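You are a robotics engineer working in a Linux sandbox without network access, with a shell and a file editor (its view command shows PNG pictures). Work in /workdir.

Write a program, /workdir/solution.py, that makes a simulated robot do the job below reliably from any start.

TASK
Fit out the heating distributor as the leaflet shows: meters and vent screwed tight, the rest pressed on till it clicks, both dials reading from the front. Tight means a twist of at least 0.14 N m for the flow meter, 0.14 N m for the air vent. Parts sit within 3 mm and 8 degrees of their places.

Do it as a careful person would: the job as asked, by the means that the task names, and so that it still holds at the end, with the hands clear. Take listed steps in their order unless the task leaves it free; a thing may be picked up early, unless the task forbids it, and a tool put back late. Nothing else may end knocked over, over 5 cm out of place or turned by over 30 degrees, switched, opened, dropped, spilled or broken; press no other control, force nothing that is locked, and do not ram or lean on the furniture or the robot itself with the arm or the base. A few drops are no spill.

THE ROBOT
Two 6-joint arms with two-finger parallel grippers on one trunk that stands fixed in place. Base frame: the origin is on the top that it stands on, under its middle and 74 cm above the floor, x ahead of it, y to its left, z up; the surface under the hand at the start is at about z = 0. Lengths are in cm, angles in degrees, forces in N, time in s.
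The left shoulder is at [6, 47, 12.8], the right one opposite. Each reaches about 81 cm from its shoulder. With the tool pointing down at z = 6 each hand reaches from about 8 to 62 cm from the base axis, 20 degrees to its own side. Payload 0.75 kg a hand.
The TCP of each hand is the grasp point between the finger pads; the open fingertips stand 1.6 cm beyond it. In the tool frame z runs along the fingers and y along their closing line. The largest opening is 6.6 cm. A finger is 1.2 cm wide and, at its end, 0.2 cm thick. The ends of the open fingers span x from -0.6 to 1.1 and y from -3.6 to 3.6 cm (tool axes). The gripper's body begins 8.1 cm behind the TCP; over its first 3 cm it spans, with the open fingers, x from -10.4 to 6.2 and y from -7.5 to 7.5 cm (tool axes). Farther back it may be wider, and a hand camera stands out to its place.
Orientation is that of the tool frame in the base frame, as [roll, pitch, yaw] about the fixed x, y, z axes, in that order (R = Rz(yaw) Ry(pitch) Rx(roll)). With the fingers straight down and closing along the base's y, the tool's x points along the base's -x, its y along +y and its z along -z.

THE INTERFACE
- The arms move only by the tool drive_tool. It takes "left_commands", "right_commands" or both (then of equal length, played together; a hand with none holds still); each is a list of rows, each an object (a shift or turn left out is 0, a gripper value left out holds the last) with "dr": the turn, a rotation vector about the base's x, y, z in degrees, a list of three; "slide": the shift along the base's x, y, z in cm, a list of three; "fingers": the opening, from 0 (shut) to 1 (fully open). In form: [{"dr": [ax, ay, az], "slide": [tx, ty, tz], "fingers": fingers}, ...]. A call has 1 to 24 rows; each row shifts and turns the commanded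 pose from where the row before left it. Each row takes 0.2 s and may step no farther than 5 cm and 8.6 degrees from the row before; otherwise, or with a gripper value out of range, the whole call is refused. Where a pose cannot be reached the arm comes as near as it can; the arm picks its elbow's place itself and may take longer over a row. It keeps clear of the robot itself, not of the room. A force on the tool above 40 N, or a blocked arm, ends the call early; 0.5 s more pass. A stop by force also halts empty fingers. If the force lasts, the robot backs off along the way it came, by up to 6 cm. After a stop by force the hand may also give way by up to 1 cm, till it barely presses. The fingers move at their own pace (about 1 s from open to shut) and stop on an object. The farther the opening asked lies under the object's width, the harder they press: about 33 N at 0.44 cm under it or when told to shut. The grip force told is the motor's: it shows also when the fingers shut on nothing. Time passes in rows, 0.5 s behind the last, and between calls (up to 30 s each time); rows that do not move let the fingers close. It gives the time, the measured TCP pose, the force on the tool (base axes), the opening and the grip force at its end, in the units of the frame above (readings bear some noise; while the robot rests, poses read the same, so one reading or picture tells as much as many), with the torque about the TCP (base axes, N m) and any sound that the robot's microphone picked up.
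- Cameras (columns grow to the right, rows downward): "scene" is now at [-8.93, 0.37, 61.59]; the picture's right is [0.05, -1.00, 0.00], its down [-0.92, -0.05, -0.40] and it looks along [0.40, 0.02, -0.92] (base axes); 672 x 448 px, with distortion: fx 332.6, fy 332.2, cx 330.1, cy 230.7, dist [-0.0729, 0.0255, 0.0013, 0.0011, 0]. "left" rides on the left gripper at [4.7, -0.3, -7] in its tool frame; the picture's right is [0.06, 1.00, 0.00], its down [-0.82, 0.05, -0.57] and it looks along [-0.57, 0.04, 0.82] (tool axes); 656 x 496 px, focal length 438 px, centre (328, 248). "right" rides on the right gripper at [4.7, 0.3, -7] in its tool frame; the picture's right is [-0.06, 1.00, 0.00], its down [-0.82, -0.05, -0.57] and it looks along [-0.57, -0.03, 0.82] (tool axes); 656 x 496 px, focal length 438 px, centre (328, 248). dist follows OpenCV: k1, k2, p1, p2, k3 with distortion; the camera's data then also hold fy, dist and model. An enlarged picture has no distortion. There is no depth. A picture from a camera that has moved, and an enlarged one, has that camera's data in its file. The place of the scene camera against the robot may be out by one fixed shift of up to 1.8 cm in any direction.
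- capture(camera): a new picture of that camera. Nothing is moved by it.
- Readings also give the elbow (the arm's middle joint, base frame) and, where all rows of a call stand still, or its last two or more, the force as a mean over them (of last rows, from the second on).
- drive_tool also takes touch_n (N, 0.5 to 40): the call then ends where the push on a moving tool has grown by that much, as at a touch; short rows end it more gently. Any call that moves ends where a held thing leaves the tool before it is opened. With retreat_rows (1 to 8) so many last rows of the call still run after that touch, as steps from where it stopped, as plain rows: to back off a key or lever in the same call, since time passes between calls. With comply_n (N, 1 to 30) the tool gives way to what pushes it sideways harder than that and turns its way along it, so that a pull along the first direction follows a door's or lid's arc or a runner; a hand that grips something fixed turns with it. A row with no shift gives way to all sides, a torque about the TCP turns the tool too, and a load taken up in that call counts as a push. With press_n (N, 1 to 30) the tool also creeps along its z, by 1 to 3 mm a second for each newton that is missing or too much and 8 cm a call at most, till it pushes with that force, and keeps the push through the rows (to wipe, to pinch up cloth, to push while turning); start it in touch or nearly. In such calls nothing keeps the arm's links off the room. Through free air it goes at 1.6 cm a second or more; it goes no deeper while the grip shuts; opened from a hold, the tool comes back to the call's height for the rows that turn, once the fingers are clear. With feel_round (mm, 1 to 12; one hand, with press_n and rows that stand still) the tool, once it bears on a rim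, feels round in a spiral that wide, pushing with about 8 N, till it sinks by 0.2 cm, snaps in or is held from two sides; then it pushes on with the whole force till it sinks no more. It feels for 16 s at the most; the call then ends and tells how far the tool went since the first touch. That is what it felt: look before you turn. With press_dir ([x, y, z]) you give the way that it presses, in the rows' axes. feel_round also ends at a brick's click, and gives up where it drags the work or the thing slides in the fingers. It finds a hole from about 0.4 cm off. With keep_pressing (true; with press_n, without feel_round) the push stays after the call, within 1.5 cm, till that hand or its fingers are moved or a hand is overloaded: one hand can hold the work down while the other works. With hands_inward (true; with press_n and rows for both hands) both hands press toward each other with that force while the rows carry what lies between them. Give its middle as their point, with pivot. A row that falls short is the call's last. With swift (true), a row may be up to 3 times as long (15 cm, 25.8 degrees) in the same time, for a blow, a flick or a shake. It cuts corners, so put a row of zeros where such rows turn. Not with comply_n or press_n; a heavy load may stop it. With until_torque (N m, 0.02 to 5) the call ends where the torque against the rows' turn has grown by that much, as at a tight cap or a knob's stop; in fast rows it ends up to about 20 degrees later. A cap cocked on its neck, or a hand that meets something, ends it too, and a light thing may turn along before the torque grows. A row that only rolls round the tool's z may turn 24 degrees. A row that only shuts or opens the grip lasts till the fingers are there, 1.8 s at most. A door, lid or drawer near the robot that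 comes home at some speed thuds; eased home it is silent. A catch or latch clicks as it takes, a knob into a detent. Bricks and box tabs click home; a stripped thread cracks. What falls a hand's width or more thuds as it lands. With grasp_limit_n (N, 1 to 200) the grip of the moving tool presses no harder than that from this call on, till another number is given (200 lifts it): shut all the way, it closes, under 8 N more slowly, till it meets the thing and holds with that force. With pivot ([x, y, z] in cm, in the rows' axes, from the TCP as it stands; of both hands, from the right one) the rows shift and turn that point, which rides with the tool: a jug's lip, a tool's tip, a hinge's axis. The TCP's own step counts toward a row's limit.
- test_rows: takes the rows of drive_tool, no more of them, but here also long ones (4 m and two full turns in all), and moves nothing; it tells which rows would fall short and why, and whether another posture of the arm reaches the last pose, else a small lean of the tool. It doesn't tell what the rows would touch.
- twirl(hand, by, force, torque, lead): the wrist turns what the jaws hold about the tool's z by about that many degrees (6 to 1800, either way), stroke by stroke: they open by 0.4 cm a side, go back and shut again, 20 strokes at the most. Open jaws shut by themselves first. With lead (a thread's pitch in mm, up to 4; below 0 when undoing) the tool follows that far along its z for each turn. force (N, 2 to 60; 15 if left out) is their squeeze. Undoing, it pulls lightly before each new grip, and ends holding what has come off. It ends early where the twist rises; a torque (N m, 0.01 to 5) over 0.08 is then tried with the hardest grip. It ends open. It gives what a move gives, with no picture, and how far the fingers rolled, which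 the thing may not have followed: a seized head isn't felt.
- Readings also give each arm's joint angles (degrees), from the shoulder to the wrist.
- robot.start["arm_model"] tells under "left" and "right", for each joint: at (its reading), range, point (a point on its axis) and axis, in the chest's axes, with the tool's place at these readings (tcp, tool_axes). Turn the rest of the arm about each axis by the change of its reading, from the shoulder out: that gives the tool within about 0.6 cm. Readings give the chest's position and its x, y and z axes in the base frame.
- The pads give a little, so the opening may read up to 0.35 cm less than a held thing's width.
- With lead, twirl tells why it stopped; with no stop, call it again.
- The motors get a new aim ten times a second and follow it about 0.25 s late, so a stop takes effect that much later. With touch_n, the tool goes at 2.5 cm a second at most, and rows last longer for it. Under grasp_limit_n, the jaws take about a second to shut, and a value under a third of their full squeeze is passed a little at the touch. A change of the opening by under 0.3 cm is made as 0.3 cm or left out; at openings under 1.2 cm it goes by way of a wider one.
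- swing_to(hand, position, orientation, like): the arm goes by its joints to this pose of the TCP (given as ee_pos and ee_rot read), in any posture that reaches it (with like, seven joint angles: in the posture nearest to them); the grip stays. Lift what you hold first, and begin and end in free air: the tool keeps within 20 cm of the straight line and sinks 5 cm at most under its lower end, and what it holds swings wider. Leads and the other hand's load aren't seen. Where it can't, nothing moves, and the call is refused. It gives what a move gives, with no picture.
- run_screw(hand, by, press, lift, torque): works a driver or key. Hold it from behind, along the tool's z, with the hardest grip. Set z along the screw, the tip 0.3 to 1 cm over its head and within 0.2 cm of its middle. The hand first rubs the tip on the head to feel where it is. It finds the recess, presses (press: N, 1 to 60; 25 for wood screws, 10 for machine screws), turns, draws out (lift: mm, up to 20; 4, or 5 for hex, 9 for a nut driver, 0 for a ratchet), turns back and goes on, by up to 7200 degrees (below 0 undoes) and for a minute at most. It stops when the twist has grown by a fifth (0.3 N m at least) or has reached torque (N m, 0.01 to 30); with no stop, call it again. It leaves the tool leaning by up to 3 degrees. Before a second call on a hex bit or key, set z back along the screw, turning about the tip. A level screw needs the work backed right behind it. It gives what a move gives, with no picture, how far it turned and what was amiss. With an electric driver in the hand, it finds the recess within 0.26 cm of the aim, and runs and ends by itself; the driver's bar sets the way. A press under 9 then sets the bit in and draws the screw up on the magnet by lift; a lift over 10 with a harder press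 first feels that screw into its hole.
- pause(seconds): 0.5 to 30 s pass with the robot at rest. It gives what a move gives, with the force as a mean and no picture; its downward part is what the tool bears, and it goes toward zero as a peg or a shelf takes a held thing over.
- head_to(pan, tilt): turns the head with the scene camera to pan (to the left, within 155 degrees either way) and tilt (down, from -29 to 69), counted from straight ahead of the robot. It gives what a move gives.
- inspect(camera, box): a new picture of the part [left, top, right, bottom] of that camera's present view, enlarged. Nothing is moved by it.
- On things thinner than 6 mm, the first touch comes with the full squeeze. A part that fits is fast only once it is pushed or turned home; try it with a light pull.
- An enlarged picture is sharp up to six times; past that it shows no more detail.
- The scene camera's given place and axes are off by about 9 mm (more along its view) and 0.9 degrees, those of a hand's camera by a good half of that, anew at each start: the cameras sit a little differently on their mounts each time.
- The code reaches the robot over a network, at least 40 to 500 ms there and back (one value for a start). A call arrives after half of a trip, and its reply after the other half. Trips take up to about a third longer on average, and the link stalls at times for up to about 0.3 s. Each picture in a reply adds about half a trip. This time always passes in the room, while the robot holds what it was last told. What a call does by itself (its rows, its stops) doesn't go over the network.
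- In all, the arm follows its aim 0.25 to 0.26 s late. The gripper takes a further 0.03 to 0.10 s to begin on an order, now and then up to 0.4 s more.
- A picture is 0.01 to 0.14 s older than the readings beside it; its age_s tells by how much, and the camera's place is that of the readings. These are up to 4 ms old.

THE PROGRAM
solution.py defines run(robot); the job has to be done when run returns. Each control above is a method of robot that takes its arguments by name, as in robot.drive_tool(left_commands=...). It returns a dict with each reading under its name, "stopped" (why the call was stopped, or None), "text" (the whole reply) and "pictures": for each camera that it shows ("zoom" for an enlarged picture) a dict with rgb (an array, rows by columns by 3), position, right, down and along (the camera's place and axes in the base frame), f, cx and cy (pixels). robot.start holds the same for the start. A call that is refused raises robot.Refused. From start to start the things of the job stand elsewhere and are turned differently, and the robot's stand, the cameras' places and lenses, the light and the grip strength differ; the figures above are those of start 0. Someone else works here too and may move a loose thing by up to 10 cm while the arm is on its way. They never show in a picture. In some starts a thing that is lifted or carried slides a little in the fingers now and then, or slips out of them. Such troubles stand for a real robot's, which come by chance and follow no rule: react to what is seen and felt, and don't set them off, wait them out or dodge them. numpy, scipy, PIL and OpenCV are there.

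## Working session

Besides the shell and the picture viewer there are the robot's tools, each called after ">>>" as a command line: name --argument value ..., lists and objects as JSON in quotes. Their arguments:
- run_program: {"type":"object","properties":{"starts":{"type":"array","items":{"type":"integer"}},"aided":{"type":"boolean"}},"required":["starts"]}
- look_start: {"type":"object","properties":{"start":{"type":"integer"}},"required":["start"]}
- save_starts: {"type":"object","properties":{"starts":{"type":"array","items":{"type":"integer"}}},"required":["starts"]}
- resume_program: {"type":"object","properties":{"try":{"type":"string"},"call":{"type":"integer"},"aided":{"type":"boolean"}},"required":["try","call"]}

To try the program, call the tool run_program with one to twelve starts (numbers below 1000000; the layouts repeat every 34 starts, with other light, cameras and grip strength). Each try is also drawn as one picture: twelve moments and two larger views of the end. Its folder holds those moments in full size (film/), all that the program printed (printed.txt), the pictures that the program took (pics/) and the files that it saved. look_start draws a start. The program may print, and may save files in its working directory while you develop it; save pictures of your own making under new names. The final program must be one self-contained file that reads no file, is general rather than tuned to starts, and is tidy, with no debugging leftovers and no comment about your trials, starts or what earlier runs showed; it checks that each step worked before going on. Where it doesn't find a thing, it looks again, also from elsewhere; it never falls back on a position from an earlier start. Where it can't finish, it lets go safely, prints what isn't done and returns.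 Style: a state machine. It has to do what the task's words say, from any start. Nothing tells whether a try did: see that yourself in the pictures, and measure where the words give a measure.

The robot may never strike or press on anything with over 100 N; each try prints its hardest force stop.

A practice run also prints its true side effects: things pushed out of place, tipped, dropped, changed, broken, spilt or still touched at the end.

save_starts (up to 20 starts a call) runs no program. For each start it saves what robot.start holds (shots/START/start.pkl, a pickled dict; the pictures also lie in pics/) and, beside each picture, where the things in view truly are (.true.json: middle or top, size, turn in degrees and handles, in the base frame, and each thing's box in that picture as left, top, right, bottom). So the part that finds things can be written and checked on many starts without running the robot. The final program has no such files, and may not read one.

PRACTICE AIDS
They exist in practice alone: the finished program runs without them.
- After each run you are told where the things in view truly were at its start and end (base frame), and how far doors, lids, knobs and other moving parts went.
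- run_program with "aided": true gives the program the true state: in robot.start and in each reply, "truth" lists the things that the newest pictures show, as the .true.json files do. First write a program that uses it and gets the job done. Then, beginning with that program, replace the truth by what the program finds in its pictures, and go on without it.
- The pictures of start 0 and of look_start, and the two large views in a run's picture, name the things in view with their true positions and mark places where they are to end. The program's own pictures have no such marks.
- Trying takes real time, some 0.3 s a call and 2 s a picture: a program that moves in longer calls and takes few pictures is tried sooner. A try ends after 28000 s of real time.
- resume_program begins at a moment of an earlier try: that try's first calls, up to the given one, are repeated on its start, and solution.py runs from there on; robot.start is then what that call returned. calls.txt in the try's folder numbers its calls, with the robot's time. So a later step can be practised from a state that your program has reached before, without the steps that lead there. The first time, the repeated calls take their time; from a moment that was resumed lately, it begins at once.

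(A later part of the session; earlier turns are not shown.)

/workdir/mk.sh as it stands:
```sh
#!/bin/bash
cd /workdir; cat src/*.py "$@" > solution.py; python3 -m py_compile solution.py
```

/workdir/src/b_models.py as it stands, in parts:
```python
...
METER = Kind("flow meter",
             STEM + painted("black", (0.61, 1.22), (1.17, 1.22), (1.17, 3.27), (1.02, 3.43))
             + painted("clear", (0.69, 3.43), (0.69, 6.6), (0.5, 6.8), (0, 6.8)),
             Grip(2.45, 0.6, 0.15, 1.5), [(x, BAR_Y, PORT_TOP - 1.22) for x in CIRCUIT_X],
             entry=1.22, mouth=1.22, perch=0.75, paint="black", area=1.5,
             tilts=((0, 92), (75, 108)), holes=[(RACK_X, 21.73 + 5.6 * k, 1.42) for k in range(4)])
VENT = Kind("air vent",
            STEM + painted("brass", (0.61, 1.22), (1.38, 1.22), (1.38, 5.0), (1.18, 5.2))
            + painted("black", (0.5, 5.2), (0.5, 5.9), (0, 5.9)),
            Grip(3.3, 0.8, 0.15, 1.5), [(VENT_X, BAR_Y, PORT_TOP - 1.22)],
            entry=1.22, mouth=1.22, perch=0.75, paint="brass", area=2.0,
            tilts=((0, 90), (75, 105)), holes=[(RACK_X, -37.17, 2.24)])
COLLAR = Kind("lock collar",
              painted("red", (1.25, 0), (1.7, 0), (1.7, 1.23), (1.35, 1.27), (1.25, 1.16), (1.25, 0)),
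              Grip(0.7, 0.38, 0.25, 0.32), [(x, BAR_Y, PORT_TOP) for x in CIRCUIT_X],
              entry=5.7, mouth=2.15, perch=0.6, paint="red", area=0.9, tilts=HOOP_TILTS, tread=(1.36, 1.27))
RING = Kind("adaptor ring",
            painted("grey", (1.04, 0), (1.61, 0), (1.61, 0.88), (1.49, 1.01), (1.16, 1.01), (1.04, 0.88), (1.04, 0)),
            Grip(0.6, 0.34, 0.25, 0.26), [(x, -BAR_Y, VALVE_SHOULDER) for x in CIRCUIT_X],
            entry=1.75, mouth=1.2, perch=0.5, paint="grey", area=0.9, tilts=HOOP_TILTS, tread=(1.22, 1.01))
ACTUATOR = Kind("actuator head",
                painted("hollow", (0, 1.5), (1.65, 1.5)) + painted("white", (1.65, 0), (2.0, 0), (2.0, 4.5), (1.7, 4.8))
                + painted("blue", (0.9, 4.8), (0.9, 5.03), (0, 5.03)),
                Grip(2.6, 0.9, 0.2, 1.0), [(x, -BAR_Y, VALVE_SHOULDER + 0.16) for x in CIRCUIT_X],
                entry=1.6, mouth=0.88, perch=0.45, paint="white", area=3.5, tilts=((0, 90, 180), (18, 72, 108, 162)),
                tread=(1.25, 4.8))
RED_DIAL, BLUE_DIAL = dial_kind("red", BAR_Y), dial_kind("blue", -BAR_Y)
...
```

```bash
cd /workdir && cat src/b_models.py src/g_world.py
```

```text
# -------------------------------------------------------------------- models

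FULL_OPENING, FINGERTIP = 6.6, 1.55
FINGER_CORNERS = np.array([(-0.1, 0, 1.55), (0.8, 0, 1.55), (-0.1, 0.15, 1.55), (0.8, 0.15, 1.55),
                           (-2.2, 0.45, -4.7), (1.9, 0.45, -4.7), (-2.2, 0.9, -4.7), (1.9, 3.6, -4.7)])
KNUCKLE_CORNERS = np.array([(2.15, 0.4, -4.1), (2.15, 3.5, -4.1), (2.75, 0.45, -4.6), (2.75, 4.0, -4.6),
                            (2.75, 0.45, -8.1), (2.75, 4.2, -8.1), (1.2, 0.45, -8.1), (1.2, 4.2, -8.1),
                            (1.2, 0.4, -4.1), (1.2, 3.5, -4.1)])
FINGER_BLOCKS = {side: [Block(corners * [1, side, 1]) for corners in (FINGER_CORNERS, KNUCKLE_CORNERS)]
                 for side in (1, -1)}
OPEN_FINGER_EDGES = Wire([(np.multiply(a, [1, side, 1]), np.multiply(b, [1, side, 1]))
                          for side in (1, -1) for a, b in [((0.77, 3.263, 1.538), (-0.07, 3.263, 1.538)),
                                                           ((-0.128, 3.27, 1.447), (-1.51, 3.596, -3.0)),
                                                           ((0.972, 3.237, 1.428), (1.896, 5.059, -3.0))]], 0.06)


HAND_BLOCKS = [box((-3.2, 3.2), (-7.5, 7.5), (-12, -8.1)),      # the rails that the fingers run on
               box((-10.4, 0), (-3.2, 3.2), (-14, -8.1)),       # a bracket
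               box((2.8, 7.0), (-2.8, 2.8), (-11, -5.8)),       # the camera
               box((-3.5, 3.5), (-3.5, 3.5), (-23, -12))]       # the wrist

# The robot's stands: the post of the head and the two arms' bases.
POST = box((-14, 2.5), (-2.5, 2.5), (0, 70))
STANDS = [box((-20, 5.5), (-5.5, 5.5), (0, 3))]
for _y in (47, -47):
    STANDS += [Block([(x, _y + y, z) for x, y in ((16.2, 6), (10, 12), (-20, 12), (16.2, -6), (10, -12), (-20, -12))
                      for z in (0, 2.5)]), box((-20, 13), (_y - 7.5, _y + 7.5), (0, 16))]


def finger_bodies(tool, opening):
    return [Body(block, tool @ pose(Y * side * opening / 2)) for side in (1, -1) for block in FINGER_BLOCKS[side]]


# The distributor's frame: x along the bars away from the dials, y toward the red bar, z from the table.
BAR_Y, BAR_Z, PORT_TOP, VALVE_SHOULDER, SOCKET_TOP = 3.6, 5.8, 9.08, 8.08, 9.8
CIRCUIT_X, VENT_X, SOCKET_X = (-7.1, -1.6, 3.9, 9.4), 14.8, -12.8


def painted(paint, *corners):
    return [(radius, height, paint) for radius, height in corners]


def drum(paint, radius, low, high):
    return painted(paint, (0, low), (radius, low), (radius, high), (0, high))


def distributor_solid():
    pieces, rough = [], []
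    for y, colour in ((BAR_Y, "red"), (-BAR_Y, "blue")):
        bar = (0, y, BAR_Z)
        pieces.append((bar, X, [(1.7, -14.48, "brass"), (1.7, -11.48, colour), (1.7, -10.8, "brass"),
                                (1.7, 16.33, "brass"), (0, 16.33, "brass")]))
        pieces += [(bar, X, drum("grey", 1.87, x - 0.68, x + 0.68)) for x in (-9.79, 12.1)]
        pieces.append(((SOCKET_X, y, 0), Z, painted(colour, (1.1, BAR_Z), (1.1, SOCKET_TOP), (0.58, SOCKET_TOP),
                                                    (0.43, SOCKET_TOP - 0.12), (0, SOCKET_TOP - 0.12))))
        rough.append((bar, X, drum("grey", 2.1, -16.4, -14.55)))
    port = painted("brass", (1.59, BAR_Z), (1.59, PORT_TOP), (0.84, PORT_TOP), (0.69, PORT_TOP - 0.15),
                   (0, PORT_TOP - 0.15))
    valve = painted("brass", (1.48, BAR_Z), (1.48, VALVE_SHOULDER), (1.0, VALVE_SHOULDER), (1.0, 9.12),
                    (0.85, 9.28), (0, 9.28))
    pieces += [((x, BAR_Y, 0), Z, port) for x in (*CIRCUIT_X, VENT_X)]
    pieces += [((x, -BAR_Y, 0), Z, valve) for x in CIRCUIT_X]
    return Lathe(pieces, rough, spacing=0.25)


DISTRIBUTOR = distributor_solid()
DISTRIBUTOR_FEET = [box((-11, 13.3), (-5, 5), (0, 4.5)),
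                    *(box((x - 1.1, x + 1.1), (-7.3, 7.3), (0, 1.5)) for x in (-9.79, 12.1))]
DISTRIBUTOR_MARKS = ([((x, y, BAR_Z + 0.8), "brass", 1) for x in np.arange(-8, 16.5, 2) for y in (BAR_Y, -BAR_Y)]
                     + [((SOCKET_X, BAR_Y, 9), "red", 5), ((SOCKET_X, -BAR_Y, 9), "blue", 5)])

# The bench is the board with its rails and racks. Its frame lies on the table under the
# board's middle, with x toward the leaflet.
BOARD_TOP, BOARD_HALF = 1.2, np.array([14.8, 43.05])
RACK_X, RAIL_Y, RAIL_TOP = 9.47, 42.68, 1.9
BENCH = framework([box((-14.8, 14.8), (-43.05, 43.05), (0, BOARD_TOP)),
                   box((-14.8, 14.8), (42.3, 43.05), (BOARD_TOP, RAIL_TOP)),
                   box((-14.8, 14.8), (-43.05, -42.3), (BOARD_TOP, RAIL_TOP)),
                   box((7.78, 11.16), (19.73, 40.55), (BOARD_TOP, 2.65)),
                   box((7.78, 11.16), (-39.53, -21.0), (BOARD_TOP, 3.48))], 0.5)
BENCH_MARKS = [((x, y, RAIL_TOP), "orange", 1) for x in np.linspace(-14.4, 14.4, 17) for y in (RAIL_Y, -RAIL_Y)]
TABLE_LOW, TABLE_HIGH = np.array([-42, -60]), np.array([40, 60])

# The leaflet leans back on a wedge behind the board. Its frame lies under the middle of its lower edge.
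LEAFLET_MARKS = [mark for white, inset in ((1, 0.5), (-1, -0.5)) for mark in
                 [((inset, y, 0.3), "white", white) for y in range(-20, 21, 4)]
                 + [((0.53 * z, side * (21.2 - inset), z), "white", 2 * white) for z in (3, 8) for side in (1, -1)]]
LEAFLET = [box((0.53 * z - 0.5, 22), (-21.6, 21.6), (0, z + 2)) for z in np.arange(0, 28, 2.0)]


Grip = namedtuple("Grip", "height depth offset floor")
# The pads take a part's axis at `height`, their tips reaching `depth` past that point,
# which lies at `offset` along the tool's x. No fingertip comes lower on the part than `floor`.


@dataclass(eq=False)
class Kind:
    """A kind of part. Its frame has z along its axis and the origin at its lower end when fitted."""
    name: str
    profile: list
    grip: Grip
    seats: list             # its origin when home, in the distributor's frame
    entry: float            # how far over home it must be to clear its seat,
    mouth: float            # to begin its close fit,
    perch: float            # and at most, when it rests in its seat before it is driven home
    paint: str              # the paint that gives it away, and the least area of it that shows
    area: float
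    tilts: tuple            # how it may come to rest, the usual ways first
    holes: tuple = ()       # its origin when it stands in a rack, in the bench's frame
    tread: tuple = ()       # the radius and the height at which fingertips can press on it

    def __post_init__(self):
        self.solid = Lathe([((0, 0, 0), Z, self.profile)], spacing=0.12)
        self.radius, self.height = np.array([corner[:2] for corner in self.profile]).max(0)


def dial_kind(colour, y):
    profile = (painted("grey", (0, 0), (0.4, 0)) + painted(colour, (0.4, 2.0), (2.0, 2.0), (2.0, 3.25))
               + painted("white", (1.72, 3.38), (0, 3.38)))
    return Kind(colour + " dial", profile, Grip(2.6, 0.6, 0.15, 1.0), [(SOCKET_X, y, SOCKET_TOP - 2.0)],
                entry=2.0, mouth=2.0, perch=0.9, paint=colour, area=0.8,
                tilts=((0, 51, 180), (15, 32, 70, 90, 110, 160)), holes=[(RACK_X, y, 1.48) for y in (-30.3, -23.4)])


HOOP_TILTS = (0,), (15, 30, 45, 60, 88)
STEM = painted("brass", (0, 0), (0.46, 0), (0.61, 0.15))
METER = Kind("flow meter",
             STEM + painted("black", (0.61, 1.22), (1.17, 1.22), (1.17, 3.27), (1.02, 3.43))
             + painted("clear", (0.69, 3.43), (0.69, 6.6), (0.5, 6.8), (0, 6.8)),
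             Grip(2.45, 0.6, 0.15, 1.5), [(x, BAR_Y, PORT_TOP - 1.22) for x in CIRCUIT_X],
             entry=1.22, mouth=1.22, perch=0.75, paint="black", area=1.5,
             tilts=((0, 92), (75, 108)), holes=[(RACK_X, 21.73 + 5.6 * k, 1.42) for k in range(4)])
VENT = Kind("air vent",
            STEM + painted("brass", (0.61, 1.22), (1.38, 1.22), (1.38, 5.0), (1.18, 5.2))
            + painted("black", (0.5, 5.2), (0.5, 5.9), (0, 5.9)),
            Grip(3.3, 0.8, 0.15, 1.5), [(VENT_X, BAR_Y, PORT_TOP - 1.22)],
            entry=1.22, mouth=1.22, perch=0.75, paint="brass", area=2.0,
            tilts=((0, 90), (75, 105)), holes=[(RACK_X, -37.17, 2.24)])
COLLAR = Kind("lock collar",
              painted("red", (1.25, 0), (1.7, 0), (1.7, 1.23), (1.35, 1.27), (1.25, 1.16), (1.25, 0)),
              Grip(0.7, 0.38, 0.25, 0.32), [(x, BAR_Y, PORT_TOP) for x in CIRCUIT_X],
              entry=5.7, mouth=2.15, perch=0.6, paint="red", area=0.9, tilts=HOOP_TILTS, tread=(1.36, 1.27))
RING = Kind("adaptor ring",
            painted("grey", (1.04, 0), (1.61, 0), (1.61, 0.88), (1.49, 1.01), (1.16, 1.01), (1.04, 0.88), (1.04, 0)),
            Grip(0.6, 0.34, 0.25, 0.26), [(x, -BAR_Y, VALVE_SHOULDER) for x in CIRCUIT_X],
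            entry=1.75, mouth=1.2, perch=0.5, paint="grey", area=0.9, tilts=HOOP_TILTS, tread=(1.22, 1.01))
ACTUATOR = Kind("actuator head",
                painted("hollow", (0, 1.5), (1.65, 1.5)) + painted("white", (1.65, 0), (2.0, 0), (2.0, 4.5), (1.7, 4.8))
                + painted("blue", (0.9, 4.8), (0.9, 5.03), (0, 5.03)),
                Grip(2.6, 0.9, 0.2, 1.0), [(x, -BAR_Y, VALVE_SHOULDER + 0.16) for x in CIRCUIT_X],
                entry=1.6, mouth=0.88, perch=0.45, paint="white", area=3.5, tilts=((0, 90, 180), (18, 72, 108, 162)),
                tread=(1.25, 4.8))
RED_DIAL, BLUE_DIAL = dial_kind("red", BAR_Y), dial_kind("blue", -BAR_Y)
DIALS, THREADED, HOOPS = (RED_DIAL, BLUE_DIAL), (METER, VENT), (COLLAR, RING)
TURNED = THREADED + DIALS
RESTS_ON = {COLLAR: METER, ACTUATOR: RING}
NEEDLE = 150       # the bearing, on an upright dial, of the number that its needle points to
KINDS = (METER, VENT, COLLAR, RING, ACTUATOR, RED_DIAL, BLUE_DIAL)      # in the leaflet's order


# ------------------------------------------------------------------- terrain

class Terrain:
    """A map of how high things stand."""

    CELL, CORNER, SHAPE = 0.2, np.array([-24, -72]), np.array([520, 720])

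    def __init__(self, bodies):
        self.heights = np.zeros(self.SHAPE, np.float32)
        blocks = [place(frame, solid.corners) for solid, frame in bodies if isinstance(solid, Block)]
        for corners in sorted(blocks, key=lambda corners: corners[:, 2].max()):
            outline = cv2.convexHull(((corners[:, :2] - self.CORNER) / self.CELL - 0.5).astype(np.float32))
            cv2.fillConvexPoly(self.heights, np.round(outline[..., ::-1] * 16).astype(np.int32),
                               corners[:, 2].max(), shift=4)
        for solid, frame in bodies:
            if isinstance(solid, Lathe):
                points = place(frame, solid.skin(0.14))
                np.maximum.at(self.heights.ravel(), self.cells(points), points[:, 2].astype(np.float32))
        self.layers = {0: self.heights}

    def cells(self, points):
        i, j = (np.clip(((points[..., k] - self.CORNER[k]) / self.CELL).astype(int), 0, self.SHAPE[k] - 1)
                for k in (0, 1))
        return i * self.SHAPE[1] + j

    def height(self, points, margin=0.0):
        """The greatest height within a margin round each point; with a margin below 0, the least."""
        steps = round(margin / self.CELL)
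        if steps not in self.layers:
            disc = cv2.getStructuringElement(cv2.MORPH_ELLIPSE, (2 * abs(steps) + 1,) * 2)
            self.layers[steps] = (cv2.dilate if steps > 0 else cv2.erode)(self.heights, disc)
        return self.layers[steps].ravel()[self.cells(points)]

    def headroom(self, points, margin=0.0):
        return (points[..., 2] - self.height(points, margin)).min(-1)


# ----------------------------------------------------------------- the world

# How far a part may be from where it is thought to be, as shifts and turns.
ROUGHLY, NEARLY = [0.6, 0.6, 0.2, 6, 6, 6], [0.2, 0.2, 0.12, 3, 3, 3]


@dataclass(eq=False)
class Part:
    kind: Kind
    pose: np.ndarray        # in the base frame; on a seat, in the distributor's frame
    trust: float = 0.0
    seat: int = None
    home: bool = False
    turned: float = 0.0     # how far it has been screwed in


def rise_of(part):
    """How far a seated part is over home."""
    return part.pose[2, 3] - part.kind.seats[part.seat][2]


def tidied(kind, frame):
    """A part's pose with y level. Hoops are the same either way up, and what nearly stands, stands."""
    axis = frame[:3, 2] * (-1 if kind in HOOPS and frame[2, 2] < 0 else 1)
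    tilt = angle(axis, Z)
    tilt = 0 if tilt < 3 else 180 if tilt > 177 else tilt
    return pose(place(frame, kind.solid.middle)) @ about(2, bearing(axis)) @ about(1, tilt) @ pose(-kind.solid.middle)


class World:
    """Where things are, as far as the cameras have told."""

    def __init__(self, calibration):
        self.calibration = calibration
        self.parts = []
        self.blanks = []        # kinds and places where a near look found nothing
        self.shunned = []       # tool poses at which something went wrong
        self.leaflet = self.distributor = self.bench = self.ground = None

    def find_sites(self, view):
        """Finds the bench and the distributor in a scene view, and tells whether both are there."""
        balance(view, pose((32, 0, 0)), [])
        bench, bench_score = find_site(view, BENCH_MARKS, np.arange(-30, 31, 1.5))
        balance(view, bench, [])
        distributor, score = find_site(view, DISTRIBUTOR_MARKS, np.arange(0, 360, 3))
        if bench_score < 0.08 or score < 0.4:
            return False
        self.calibration.set_site(BENCH, bench, 2)
        self.calibration.set_site(DISTRIBUTOR, distributor, 2)
        found = self.learn_sites(view)
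        self.find_leaflet(view)
        return found

    def learn_sites(self, view):
        found = self.calibration.see(view, DISTRIBUTOR)
        self.calibration.see(view, BENCH, [Body(DISTRIBUTOR, self.calibration.site(DISTRIBUTOR))])
        self.distributor, self.bench = self.calibration.site(DISTRIBUTOR), self.calibration.site(BENCH)
        self.ground = Terrain([Body(block, self.bench) for block in BENCH.blocks])
        return found is not None

    def find_leaflet(self, view):
        self.leaflet, _ = find_site(view, LEAFLET_MARKS, bearing(self.bench[:3, 0]) + np.arange(-6, 6.1, 1.5))

    def seat(self, kind, index):
        return self.distributor @ pose(kind.seats[index])

    def pose_of(self, part):
        return part.pose if part.seat is None else self.distributor @ part.pose

    def middle_of(self, part):
        return place(self.pose_of(part), part.kind.solid.middle)

    def grasp_frame(self, part):
        """The pose to grasp a part at: square on its seat, or else no lower than on the ground."""
        if part.seat is not None:
            return self.seat(part.kind, part.seat) @ pose(Z * np.clip(rise_of(part), 0, part.kind.entry))
        holes = place(self.bench, np.reshape(part.kind.holes, (-1, 3)))
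        if np.any(length(holes - part.pose[:3, 3]) < 0.9):
            return part.pose
        sunk = -self.ground.headroom(place(part.pose, part.kind.solid.skin(0.5)), -0.4)
        return shifted(part.pose, Z * np.clip(sunk, 0, 0.25))

    def loose(self, kind):
        return [part for part in self.parts if part.kind is kind and part.seat is None]

    def seated(self, kind, index):
        return next((part for part in self.parts if part.kind is kind and part.seat == index), None)

    def is_home(self, kind, index):
        return any(part.home for part in self.parts if part.kind is kind and part.seat == index)

    def bodies_of(self, parts):
        return [Body(part.kind.solid, self.pose_of(part)) for part in parts]

    def bodies(self, but=()):
        """Everything that stands on the bench and the table."""
        return [Body(DISTRIBUTOR, self.distributor), *(Body(block, self.distributor) for block in DISTRIBUTOR_FEET),
                *(Body(block, self.leaflet) for block in LEAFLET), *(Body(block, np.eye(4)) for block in STANDS),
                *self.bodies_of(part for part in self.parts if part not in but)]

    def terrain(self, but=()):
        return Terrain([*self.bodies(but), Body(POST, np.eye(4)), *(Body(block, self.bench) for block in BENCH.blocks)])

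    def occluders(self, but=()):
        return [Body(DISTRIBUTOR, self.distributor), *(Body(block, self.bench) for block in BENCH.blocks),
                *self.bodies_of(part for part in self.parts if part not in but)]

    def prepare(self, view):
        """Balances a view's colours and learns where the distributor is now, if that shows."""
        balance(view, self.bench, self.bodies())
        self.calibration.loosen(DISTRIBUTOR, 0.12)
        fit = self.calibration.see(view, DISTRIBUTOR, self.bodies_of(self.parts))
        if fit:
            self.distributor = self.calibration.site(DISTRIBUTOR) if view.source[0] == "scene" else fit.pose
        return fit

    def track(self, view, kind, frame, prior, but=()):
        """A part's sighting near where it is expected, or None."""
        others = self.occluders(but)
        sighting = judged(view, kind, view.locate(kind.solid, frame, prior, others), others, in_front=True)
        return sighting if believable(sighting) else None

    def spot(self, view, part, spread, afresh=False):
        """Looks for a part near its place and takes over what is seen; `afresh`, however it may be turned."""
        kind = part.kind
        frame = self.pose_of(part)
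        found = [self.track(view, kind, frame, certainty(spread, pivot=frame[:3, :3] @ kind.solid.middle), [part])]
        if afresh and part.seat is None:
            fresh = sight(view, kind, self.middle_of(part), self.bench, self.ground, self.bodies([part]))
            found.append(fresh and self.track(view, kind, fresh.pose, certainty(NEARLY), [part]))
        best = max(filter(None, found), key=merit, default=None)
        if best:
            part.trust = quality(best) + 0.3
            part.pose = tidied(kind, best.pose) if part.seat is None else inverse(self.distributor) @ best.pose
        return best is not None

    def forget(self, part):
        self.parts.remove(part)
        self.blanks.append((part.kind, self.middle_of(part)))

    def is_gone(self, view, part):
        """Whether the part's place shows clearly, and without it."""
        fit = Fit(self.pose_of(part), 1.0, 0, None)
        sighting = judged(view, part.kind, fit, self.occluders([part]), in_front=True)
        return sighting.share > 0.6 and sighting.agreement < 0.35

    def missing(self, kind):
        return len(kind.seats) - sum(part.kind is kind for part in self.parts)

    def check_neighbours(self, view, part):
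        """Brings the loose parts round this one up to date, and notices ones that were hidden."""
        for other in list(self.parts):
            near = other.seat is None and other is not part and length(self.middle_of(other) - self.middle_of(part)) < 12
            if near and not self.spot(view, other, ROUGHLY) and self.is_gone(view, other):
                self.parts.remove(other)
        self.survey(view, [kind for kind in KINDS if self.missing(kind) > 0], known=self.parts)

    def survey(self, view, kinds=KINDS, known=()):
        """Takes in the loose parts that a view shows, leaving the `known` ones as they are."""
        unsure = [part for part in self.parts if part.seat is None and part not in known]
        sightings = find_parts(view, kinds, self.bench, self.ground, self.bodies(unsure))
        for kind in kinds:
            fresh = [Part(kind, tidied(kind, found.pose), quality(found)) for found in sightings if found.kind is kind]
            for part in fresh:
                part.trust -= 0.3 * sum(blank is kind and length(point - self.middle_of(part)) < 1.5
                                        for blank, point in self.blanks)
            for part in self.loose(kind):
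                twin = next((new for new in fresh if length(self.middle_of(new) - self.middle_of(part)) < 2), None)
                if twin:
                    twin.trust = max(twin.trust, part.trust)
                if part in unsure and (twin or self.is_gone(view, part)):
                    self.parts.remove(part)
                elif twin:
                    fresh.remove(twin)
            self.parts += [part for part in fresh if part.trust > 1.15]
            doubtful = sorted((part for part in self.loose(kind) if part not in known), key=lambda part: part.trust)
            for part in doubtful[:max(-self.missing(kind), 0)]:
                self.parts.remove(part)
```

```bash
cd /workdir && cat src/h_planning.py src/d_kinematics.py
```

```text
# ------------------------------------------------------------------ planning
# A grasp is the tool's pose in the part's frame. It leans from the part's axis about the line
# that the fingers close along; spun about that axis, it is the same grasp.

LEANS = np.arange(-180, 180, 5.0)
STAND_OFF = 7.0
FINGER_POINTS = np.vstack([lattice(FINGER_CORNERS, (12, 2, 4)),
                           lattice(box((1.2, 2.75), (0.4, 4.2), (-8.1, -4.1)).corners, (2, 4, 3))])
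BODY_POINTS = np.vstack([lattice(block.corners, 2 + (np.ptp(block.corners, axis=0) / 2.2).astype(int))
                         for block in HAND_BLOCKS])
# How wide a gap the fingers leave round a part, how far they then keep from other things, and what that costs.
FINGER_ROOM = ((0.55, 0.4, 0), (0.45, 0.2, 0.5), (0.35, 0, 1.5), (0.2, 0, 3))
SET_DOWN_COST, REGRASP_COST = 2.0, 1.2
SPOT_AREAS = ((20, 0), (12, 0), (19, 8), (19, -8), (11, 9), (11, -9), (24, 22), (24, -22), (31, 35), (31, -35))

Stance = namedtuple("Stance", "cost hand tool opening")


def finger_points(opening):
    points = FINGER_POINTS + Y * opening / 2
    return np.vstack([points, points * [1, -1, 1]])


def backed_off(tool, distance):
    return tool @ pose(-Z * distance)


@functools.cache
def grasps_of(kind):
    height, depth, offset, floor = kind.grip
    grasps = pose(Z * height) @ about(1, LEANS) @ POINTING_DOWN @ pose((-offset, 0, depth - FINGERTIP))
    lowest = place_all(grasps, FINGER_CORNERS[:2])[..., 2].min(1)
    grasps[:, 2, 3] += np.maximum(floor - lowest, 0) * (np.abs(LEANS) <= 65)
    return grasps


def strain(hand, tools):
    """What it costs the arm to take up these poses. Stretched out, it can't move finely or push."""
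    joints = joints_for(hand, tools)
    margins = joint_margins(joints)
    cost = 2 * np.sum(ramp(margins, 14, 0) ** 2, -1) + np.abs(joints[..., 3]) / 250 + np.abs(joints[..., 5]) / 600
    cost += 4 * ramp(joints[..., 2], 74, 31) ** 2
    return np.where(margins.min(-1) > 3, cost, np.inf)


def crowding(terrain, kind, tools):
    """What the things round the hand cost at these poses, and how far it may open there."""
    cost, opening = np.full(len(tools), np.inf), np.zeros(len(tools))
    left = np.flatnonzero(terrain.headroom(place_all(tools, finger_points(2 * kind.radius + 0.3))) > 0.05)
    body = place_all(tools[left], np.vstack([BODY_POINTS, BODY_POINTS[::3] - Z * STAND_OFF]))
    clear = terrain.headroom(body, 0.8) > 0.5
    left, snug = left[clear], 1.5 * ramp(terrain.headroom(body[clear], 1.6), 1.6, 0.4)
    for gap, margin, price in FINGER_ROOM:
        clear = terrain.headroom(place_all(tools[left], finger_points(2 * (kind.radius + gap))), margin) > 0.05
        cost[left[clear]], opening[left[clear]] = price + snug[clear], 2 * (kind.radius + gap)
        left, snug = left[~clear], snug[~clear]
    sight_line = line((4.7, 0, -7 - STAND_OFF), (0, 0, 0), 0.7)
    return cost + 1.5 * (terrain.headroom(place_all(tools, sight_line)) < 0), opening


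def rated(hand, kind, frame, grasps, terrain, step=10):
    """Costs, tool poses and openings for grasps (rows) spun round a part's axis (columns)."""
    tools = frame @ about(2, np.arange(0, 360, step)) @ grasps[:, None]
    slant, cant = angle(tools[..., :3, 2], -Z), np.degrees(np.abs(np.arcsin(np.clip(tools[..., 2, 1], -1, 1))))
    cost, opening = np.where((slant < 76) & (cant < 41), (slant / 40) ** 2 + (cant / 15) ** 2, np.inf), 0 * slant
    live = np.isfinite(cost)
    cost[live] += (strain(hand, tools[live]) + strain(hand, shifted(tools[live], 1.5 * Z))) / 2
    live = np.isfinite(cost)
    if live.any():
        extra, opening[live] = crowding(terrain, kind, tools[live])
        cost[live] += extra
    return cost, tools, opening


def longest_stroke(hand, cost, tools):
    """The indices of the longest clockwise run of spins that the arm can turn through."""
    joints, count = joints_for(hand, tools), len(tools)
    usable = np.isfinite(cost) & (cost < cost.min() + 2)
    best, run = [], []
    for index in np.arange(2 * count, 0, -1) % count:
        if not usable[index] or (run and np.abs(joints[index] - joints[run[-1]]).max() > 35):
            run = []
        if usable[index]:
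            run.append(index)
            best = max(best, run[:], key=len)
    return best[:count]


def driving_costs(hand, kind, seat, terrain):
    """What it costs with each grasp to screw or press a part home."""
    costs = np.full(len(LEANS), np.inf)
    near = np.flatnonzero(np.abs(LEANS) <= 35)
    for index, cost, tools in zip(near, *rated(hand, kind, seat, grasps_of(kind)[near], terrain)[:2]):
        if kind in TURNED:
            stroke = longest_stroke(hand, cost, tools)
            if len(stroke) > 4:
                costs[index] = cost[stroke].mean() + 25 / len(stroke) + (LEANS[index] / 10) ** 2
        else:
            costs[index] = cost.min() + (LEANS[index] / 12) ** 2
    return costs


def flat_spots(terrain, ground, reach):
    """One place in each area where the ground is flat and bare that far round."""
    ring = np.vstack([about(2, np.arange(0, 360, 10))[:, :3, 0] * radius for radius in line(0, reach, 0.5)])
    for area in SPOT_AREAS:
        points = np.pad(area + grid(*[np.arange(-4.5, 5, 1.5)] * 2).reshape(-1, 2), ((0, 0), (0, 1)))
        points[:, 2] = ground.height(points)
        around = points[:, None] + ring
        flat = (np.abs(terrain.height(around) - points[:, 2:]).max(1) < 0.1) & (points[:, 2] < BOARD_TOP + 0.1)
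        if flat.any():
            clutter = np.mean(terrain.height(points[:, None] + 2 * ring * [1, 1, 0]) > BOARD_TOP + 0.1, 1)
            yield points[flat][np.argmin((length(points[:, :2] - area) + 25 * clutter)[flat])]


def resting_poses(kind, terrain, ground, lying):
    """Poses to set a part down in on its way, each with the risk that it doesn't stay so."""
    skin, risk = kind.solid.skin(0.5), 2.0 if kind in THREADED else 0.5 if kind in DIALS else 0.0
    found = [(pose(point), risk) for point in flat_spots(terrain, ground, kind.radius + 1.2)]
    for point in flat_spots(terrain, ground, kind.solid.size + 0.8) if lying else ():
        for heading in range(0, 360, 30):
            frame = pose(point) @ about(2, heading) @ about(1, 90) @ pose(-Z * kind.grip.height)
            found.append((shifted(frame, Z * (point[2] - place(frame, skin)[:, 2].min())), 1.0))
    return found


def squared_up(grasp):
    """The same grasp, spun so that the fingers close along the part's y."""
    return about(2, 90 - bearing(grasp[:3, 1])) @ grasp


class Plan:
    """The cheapest ways to bring a part of some kind home in one seat, by way of the table if need be."""

    def __init__(self, world, kind, index):
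        self.world, self.kind, self.index, self.grasps = world, kind, index, grasps_of(kind)
        terrain = self.terrain()
        self.driving = {hand: driving_costs(hand, kind, self.seat, terrain) for hand in HANDS}
        self.regrasp = REGRASP_COST + min(costs.min() for costs in self.driving.values())
        self.finishing = {hand: np.minimum(self.driving[hand] + (np.inf if kind in TURNED else 0), self.regrasp)
                          for hand in HANDS}
        self.onward = {hand: rated(hand, kind, self.seat, self.grasps, terrain, 20)[0].min(1) + self.finishing[hand]
                       for hand in HANDS}
        self.spots = []
        if not world.seated(kind, index):
            self.add_spots(terrain, any(part.pose[2, 2] < 0.5 for part in world.loose(kind)))

    @property
    def seat(self):
        return self.world.seat(self.kind, self.index)

    def terrain(self, part=None):
        return self.world.terrain([part, self.world.seated(self.kind, self.index)])

    def add_spots(self, terrain, lying):
        """Works out what it costs to go on from each place where a part could be set down."""
        poses = resting_poses(self.kind, terrain, self.world.ground, lying)
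        costs = np.reshape([[rated(hand, self.kind, frame, self.grasps, terrain, 30)[0].min(1) for hand in HANDS]
                            for frame, _ in poses], (len(poses), len(HANDS), len(LEANS)))
        direct = onward = np.array([self.onward[hand] for hand in HANDS])
        for _ in range(3):
            values = np.add((costs + onward).min((1, 2)), [risk for _, risk in poses]) + SET_DOWN_COST
            onward = np.minimum(direct, (costs + values[:, None, None]).min(0, initial=np.inf))
        self.onward = dict(zip(HANDS, onward))
        self.spots = [(frame, value) for (frame, _), value in zip(poses, values) if np.isfinite(value)]

    def reluctance(self, arm, tools):
        """A small cost for a change of posture, and more for poses like those that have gone wrong."""
        cost = 0.3 * ramp(np.abs(joints_for(arm.hand, tools) - arm.joints).max(-1), 5, 40)
        for tool in self.world.shunned:
            near = length(tools[..., :3, 3] - tool[:3, 3]) < 2.5
            cost += near * ramp(angle(tools[..., :3, 0], tool[:3, 0]), 40, 10)
        return cost

    def best_pick(self, part, arms):
        """The cheapest way to take hold of a part, with the cost of all that follows."""
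        terrain, frame, choices = self.terrain(part), self.world.grasp_frame(part), []
        for hand, arm in arms.items():
            cost, tools, opening = rated(hand, self.kind, frame, self.grasps, terrain)
            cost += (self.onward if part.seat is None else self.driving)[hand][:, None]
            cost += self.reluctance(arm, tools)
            best = np.unravel_index(cost.argmin(), cost.shape)
            choices.append(Stance(cost[best], hand, tools[best], opening[best]))
        return min(choices, key=lambda stance: stance.cost)

    def best_drop(self, part, arm, grasp, seat_allowed=True):
        """The stance at the cheapest place for a held part, and whether that is the seat."""
        terrain, choices = self.terrain(part), []
        targets = [(self.seat, self.finishing[arm.hand][nearest_lean(grasp)], True)] if seat_allowed else []
        tips = place(grasp, finger_points(2 * self.kind.radius))
        for frame, value in self.spots:
            if terrain.headroom(place(frame, self.kind.solid.skin(0.5)), 0.8) > -0.1:
                short = np.clip(0.15 - terrain.headroom(place(frame, tips)), 0, 0.6)
                targets.append((shifted(frame, short * Z), value + 3 * short, False))
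        for frame, value, is_seat in targets:
            (cost,), (tools,), (opening,) = rated(arm.hand, self.kind, frame, grasp[None], terrain)
            cost += value + self.reluctance(arm, tools)
            best = cost.argmin()
            choices.append((Stance(cost[best], arm.hand, tools[best], opening[best]), is_seat))
        return min(choices, key=lambda choice: choice[0].cost, default=(Stance(np.inf, None, None, None), False))

    def any_drop(self, part, arm, grasp):
        """A stance to let a held part go just over bare ground, however it then comes to lie."""
        terrain, reach = self.terrain(part), self.kind.solid.size + 1
        held = place(inverse(grasp), self.kind.solid.skin(0.5))
        middle, points = held.mean(0), np.vstack([held, finger_points(arm.opening + 1)])
        spins, leans = np.arange(0, 360, 20.0), np.arange(-40, 41, 10.0)
        turns = (about(2, spins) @ about(1, leans)[:, None] @ POINTING_DOWN @ pose(-middle)).reshape(-1, 4, 4)
        tools = np.array([pose(point) @ turns for point in flat_spots(terrain, self.world.ground, reach)])
        tools[..., 2, 3] += 0.1 - terrain.headroom(place_all(tools, points))
        tilts = angle((tools @ inverse(grasp))[..., :3, 2], Z)
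        cost = strain(arm.hand, tools) + np.abs(tilts[..., None] - self.kind.tilts[0]).min(-1) / 10
        cost += tools[..., 2, 3] + 20 * (terrain.headroom(place_all(tools, BODY_POINTS), 0.8) < 0.5)
        best = np.unravel_index(cost.argmin(), cost.shape)
        return Stance(cost[best], arm.hand, tools[best], 2 * self.kind.radius + 1)

    def best_stroke(self, part):
        """The hand, the grasp, the clockwise run of spins and the opening to turn a seated part with."""
        hand = min(HANDS, key=lambda hand: self.driving[hand].min())
        grasp = self.grasps[self.driving[hand].argmin()]
        (cost,), (tools,), (opening,) = rated(hand, self.kind, self.seat, grasp[None], self.terrain(part))
        run = longest_stroke(hand, cost, tools)
        return hand, grasp, 10.0 * (run[0] - np.arange(len(run))), opening[run].min()


def on_top(kind, seat, tool):
    """The tool's pose, turned like this one, with its fingertips on a part that is home."""
    tip = (0.35 - 0.35 * np.clip(tool[2, 0] / 0.15, -1, 1), 0, FINGERTIP)
    return shifted(tool, place(seat, kind.tread[1] * Z) - place(tool, tip))


def nearest_lean(grasp):
    return np.abs(wrap(LEANS - np.degrees(np.arctan2(grasp[2, 0], -grasp[2, 2])))).argmin()


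def way(hand, joints, goal, points, terrain):
    """A path of joint angles to a tool pose that keeps these points of the hand clear, as low as may be."""
    start, choices = tool_at(hand, joints), []
    for height, detour in itertools.product((0, 5, 8, 11, 14, 17, 20, 24, 28), (False, True)):
        up, over = (shifted(tool, Z * max(0, height - place(tool, points)[:, 2].min())) for tool in (start, goal))
        stops = [joints_toward(hand, up), joints_toward(hand, over)]
        if detour:
            middle = (stops[0] + stops[1]) / 2
            bent = joints_for(hand, pose((*SHOULDER[hand][:2], height + 4)) @ pose(36 * X) @ POINTING_DOWN)
            stops.insert(1, np.r_[middle[0], bent[1:5], middle[5]])
        trail = np.vstack([line(a, b, 2.5) for a, b in zip(stops, stops[1:])])
        room = terrain.headroom(place_all(tool_at(hand, trail), points), 1.4).min()
        choices.append((room, [*straight(hand, start, up), *stops[1:], *straight(hand, over, goal)]))
        if room > 1.5:
            break
    return max(choices, key=lambda choice: choice[0])[1]


def looking_at(hand, point, distance, spin=0, lean=0):
    """A tool pose from which the hand's camera sees a point, leaning outward."""
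    facing = pose(point) @ about(2, bearing(np.subtract(point, SHOULDER[hand])) + spin) @ about(1, -lean)
    return within_reach(hand, facing @ POINTING_DOWN @ pose((0.3 * distance - 4.7, 0, 7 - 0.95 * distance)))


# ---------------------------------------------------------------- kinematics
# Joints: waist, shoulder, elbow, forearm roll, wrist pitch, wrist roll.

HANDS = ("left", "right")
SHOULDER = {"left": np.array([6, 47, 12.8]), "right": np.array([6, -47, 12.8])}
UPPER_ARM, FOREARM, HAND_LENGTH, UPPER_ARM_BEND = 30.585, 30.0, 19.97, 11.227
WRIST_REACH = 60.05
JOINT_LOW = np.array([-170, -98, 22, -165, 8, -168])
JOINT_HIGH = np.array([170, 66, 172, 165, 121, 168])
POINTING_DOWN = about(1, 180)


def links(hand, joints):
    """The poses of elbow, wrist and tool, for one set of joint angles or many."""
    q = np.moveaxis(np.asarray(joints, float), -1, 0)
    elbow = pose(SHOULDER[hand]) @ about(2, q[0]) @ about(1, q[1] + UPPER_ARM_BEND) @ pose(Z * UPPER_ARM)
    wrist = elbow @ about(1, q[2] - 90 - UPPER_ARM_BEND) @ pose(X * FOREARM) @ about(0, q[3])
    return elbow, wrist, wrist @ about(1, q[4] + 90) @ about(2, q[5]) @ pose(Z * HAND_LENGTH)


def tool_at(hand, joints):
    return links(hand, joints)[2]


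def joints_for(hand, tool):
    """The elbow-up joint angles for tool poses; out of reach, the elbow comes out straight."""
    wrist = tool[..., :3, 3] - HAND_LENGTH * tool[..., :3, 2] - SHOULDER[hand]
    span = length(wrist)
    rise = np.arccos(np.clip((UPPER_ARM ** 2 + span ** 2 - FOREARM ** 2) / (2 * UPPER_ARM * span), -1, 1))
    fold = np.arccos(np.clip((span ** 2 - UPPER_ARM ** 2 - FOREARM ** 2) / (2 * UPPER_ARM * FOREARM), -1, 1))
    waist = bearing(wrist)
    shoulder = angle(wrist, Z) - np.degrees(rise) - UPPER_ARM_BEND
    elbow = np.degrees(fold) + UPPER_ARM_BEND
    rest = np.swapaxes(about(2, waist) @ about(1, shoulder + elbow), -1, -2) @ tool
    roll = np.degrees(np.arctan2(rest[..., 1, 2], rest[..., 0, 2]))
    pitch = np.degrees(np.arccos(np.clip(rest[..., 2, 2], -1, 1)))
    spin = np.degrees(np.arctan2(rest[..., 2, 1], -rest[..., 2, 0]))
    return np.stack([waist, shoulder, elbow, roll, pitch, spin], -1)


def joint_margins(joints):
    return np.minimum(joints - JOINT_LOW, JOINT_HIGH - joints)


def within_reach(hand, tool):
    """A tool pose, leaned outward about its TCP if the wrist can't get there otherwise."""
    out = tool[:3, 3] - SHOULDER[hand]
    widest = (out @ out + HAND_LENGTH ** 2 - WRIST_REACH ** 2) / (2 * length(out) * HAND_LENGTH)
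    excess = angle(tool[:3, 2], out) - np.degrees(np.arccos(np.clip(widest, -1, 1)))
    return nudged(tool, np.r_[0, 0, 0, unit(np.cross(tool[:3, 2], out)) * max(excess, 0)])


def joints_toward(hand, tool):
    """Joint angles for a tool pose, or for one near it that the arm can take up."""
    return np.clip(joints_for(hand, within_reach(hand, tool)), JOINT_LOW, JOINT_HIGH)


def straight(hand, start, goal):
    """Joint angles that lead the tool along a straight line."""
    twist = twist_to(start, goal)
    count = int(max(length(twist[:3]) / 2, length(twist[3:]) / 7)) + 1
    return [joints_toward(hand, nudged(start, twist * (k + 1) / count)) for k in range(count)]


def jacobian(hand, joints):
    """The tool's twist per degree of each joint."""
    tools = tool_at(hand, joints + np.vstack([np.zeros(6), np.eye(6) * 0.01]))
    return np.array([twist_to(tools[0], tool) for tool in tools[1:]]).T / 0.01


def read_pose(reply, hand):
    axes = Rotation.from_euler("xyz", reply[hand + "_ee_rot"], degrees=True).as_matrix()
    return pose(reply[hand + "_ee_pos"], axes)


def camera_pose(picture):
    u, _, vt = np.linalg.svd(np.array([picture["right"], picture["down"], picture["along"]]).T)
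    return pose(picture["position"], u @ vt)


# --------------------------------------------------------------- calibration

class Calibration:
    """A Kalman filter over what is unknown at a start, fed by pictures of known shapes.

    Its state holds each arm's joint offsets and camera mount error, the scene camera's
    error, and the x, y and yaw of the distributor and of the bench.
    """

    OFFSETS = {"left": slice(0, 6), "right": slice(6, 12)}
    MOUNT = {"left": slice(12, 18), "right": slice(18, 24), "scene": slice(24, 30)}
    SITE = {DISTRIBUTOR: slice(30, 33), BENCH: slice(33, 36)}
    NOISE = {DISTRIBUTOR: np.diag(np.square([0.02, 0.02, 0.03, 0.07, 0.07, 0.07])),
             BENCH: np.diag(np.square([0.1, 0.1, 0.15, 0.3, 0.3, 0.2]))}

    def __init__(self, start):
        joints, mount = [0.7, 0.7, 0.8, 2.2, 2.2, 2.5], [0.5] * 3 + [0.35] * 3
        self.state = np.zeros(36)
        self.spread = np.diag(np.square(joints * 2 + mount * 2 + [1.2] * 3 + [0.7] * 3 + [2.0] * 6))
        self.nominal = {hand: inverse(read_pose(start, hand)) @ camera_pose(start["pictures"][hand])
                        for hand in HANDS}

    def offsets(self, hand):
        return self.state[self.OFFSETS[hand]]

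    def mount(self, hand, state=None):
        return nudged(self.nominal[hand], (self.state if state is None else state)[self.MOUNT[hand]])

    def camera(self, name, told, state=None):
        """A camera's true pose from its arm's read joints or, for the scene camera, its told pose."""
        state = self.state if state is None else state
        if name == "scene":
            return told @ nudged(np.eye(4), state[self.MOUNT[name]])
        return tool_at(name, told + state[self.OFFSETS[name]]) @ self.mount(name, state)

    def site(self, solid, state=None):
        x, y, yaw = (self.state if state is None else state)[self.SITE[solid]]
        return pose((x, y, 0)) @ about(2, yaw)

    def set_site(self, solid, frame, doubt):
        index = self.SITE[solid]
        self.state[index] = *frame[:2, 3], bearing(frame[:3, 0])
        self.spread[index] = self.spread[:, index] = 0
        self.loosen(solid, doubt)

    def loosen(self, solid, doubt):
        """Allows for a solid having shifted by about this much."""
        self.spread[self.SITE[solid], self.SITE[solid]] += np.diag(np.square([doubt, doubt, 2 * doubt]))

    def slopes(self, predict, state):
        base = predict(state)
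        turns = np.array([predict(state + step) for step in np.eye(len(state)) * 1e-4])
        spin = Rotation.from_matrix(turns[:, :3, :3] @ base[:3, :3].T).as_rotvec(degrees=True)
        return base, np.c_[turns[:, :3, 3] - base[:3, 3], spin].T / 1e-4

    def observe(self, view, solid, predict, noise, others=(), least=0.55, start=None):
        """Fits a solid whose apparent pose depends on the state, and learns from the fit."""
        expected, slopes = self.slopes(predict, self.state)
        prior = np.linalg.inv(4 * (slopes @ self.spread @ slopes.T + noise))
        fit = view.locate(solid, expected, prior, others, start)
        if fit.support < least or fit.count < 100:
            return None
        noise = noise + np.linalg.inv(fit.information + 1e-3 * np.eye(6))
        state = self.state
        for _ in range(3):
            surprise = twist_to(expected, fit.pose) + slopes @ (state - self.state)
            weight = np.linalg.inv(slopes @ self.spread @ slopes.T + noise)
            gain = self.spread @ slopes.T @ weight
            state, shrink = self.state + gain @ surprise, gain @ slopes
            if np.abs(gain @ surprise).max() < 0.2:
                break
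            expected, slopes = self.slopes(predict, state)
        if surprise @ weight @ surprise > (200 if fit.support > 0.68 and fit.count > 500 else 40):
            return None
        self.state, self.spread = state, self.spread - shrink @ self.spread
        self.spread = (self.spread + self.spread.T) / 2
        return fit

    def see(self, view, solid, others=()):
        """Learns from the distributor or the bench in a view, and gives its pose as that view has it."""
        camera = view.camera
        to_origin = lever(self.site(solid)[:3, 3] - view.at_height(view.centre, PORT_TOP))
        fit = self.observe(view, solid,
                           lambda state: camera @ inverse(self.camera(*view.source, state)) @ self.site(solid, state),
                           to_origin @ self.NOISE[solid] @ to_origin.T, others)
        view.camera = self.camera(*view.source)
        return fit and fit._replace(pose=view.camera @ inverse(camera) @ fit.pose)

    def view(self, picture, name, told, opening=None):
        view = View(picture, self.camera(name, told), (name, told))
        if name != "scene":
            view.riders = finger_bodies(inverse(self.mount(name)), opening)
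        return view

    def see_fingers(self, picture, hand):
        """Learns the camera's place on the hand from the edges of the dark, open fingers."""
        view = View(picture, self.mount(hand))
        points, tangents = OPEN_FINGER_EDGES.points[::9], OPEN_FINGER_EDGES.tangents[::9]
        pixels, normals, _ = view.outline(np.eye(4), points, tangents)
        normals *= np.where(view.bare(view.eye + view.rays(pixels + 40 * normals), finger_bodies(np.eye(4), FULL_OPENING)),
                            1, -1)[:, None]
        slopes = np.dstack(np.gradient(cv2.GaussianBlur(view.tone.mean(2), (0, 0), 4), axis=(1, 0)))
        slopes = np.pad(slopes / (length(slopes)[..., None] + 0.03), ((1, 1), (1, 1), (0, 0)))
        shifts = np.array(list(itertools.product(np.arange(-2.1, 2.11, 0.12), repeat=3)))
        pixels = np.clip(view.pixels(points + shifts[:, None]) + 1.5, 0, view.size + 1).astype(int)
        best = shifts[np.sum(slopes[pixels[..., 1], pixels[..., 0]] * normals, (1, 2)).argmax()]
        start = view.refine(OPEN_FINGER_EDGES, pose(best), certainty([0.3] * 6), widths=(8, 6, 4, 2)).pose
        return self.observe(view, OPEN_FINGER_EDGES, lambda state: view.camera @ inverse(self.mount(hand, state)),
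                            np.diag(np.square([0.02, 0.02, 0.04, 0.2, 0.2, 0.2])), least=0.8, start=start)
```

```bash
cd /workdir && cat > dev/cfg.py <<'E'
ONLY={2:[(RING,0),(RING,1),(ACTUATOR,0),(ACTUATOR,1)],0:[(RING,0),(RING,3),(ACTUATOR,0),(ACTUATOR,3)],3:[VENT,(METER,3),(COLLAR,3)],6:[RED_DIAL,(RING,0),(ACTUATOR,0)],13:[RED_DIAL,BLUE_DIAL],4:[RED_DIAL,BLUE_DIAL]}
E
./mk.sh dev/hook.py
```

```text
(no output)
```

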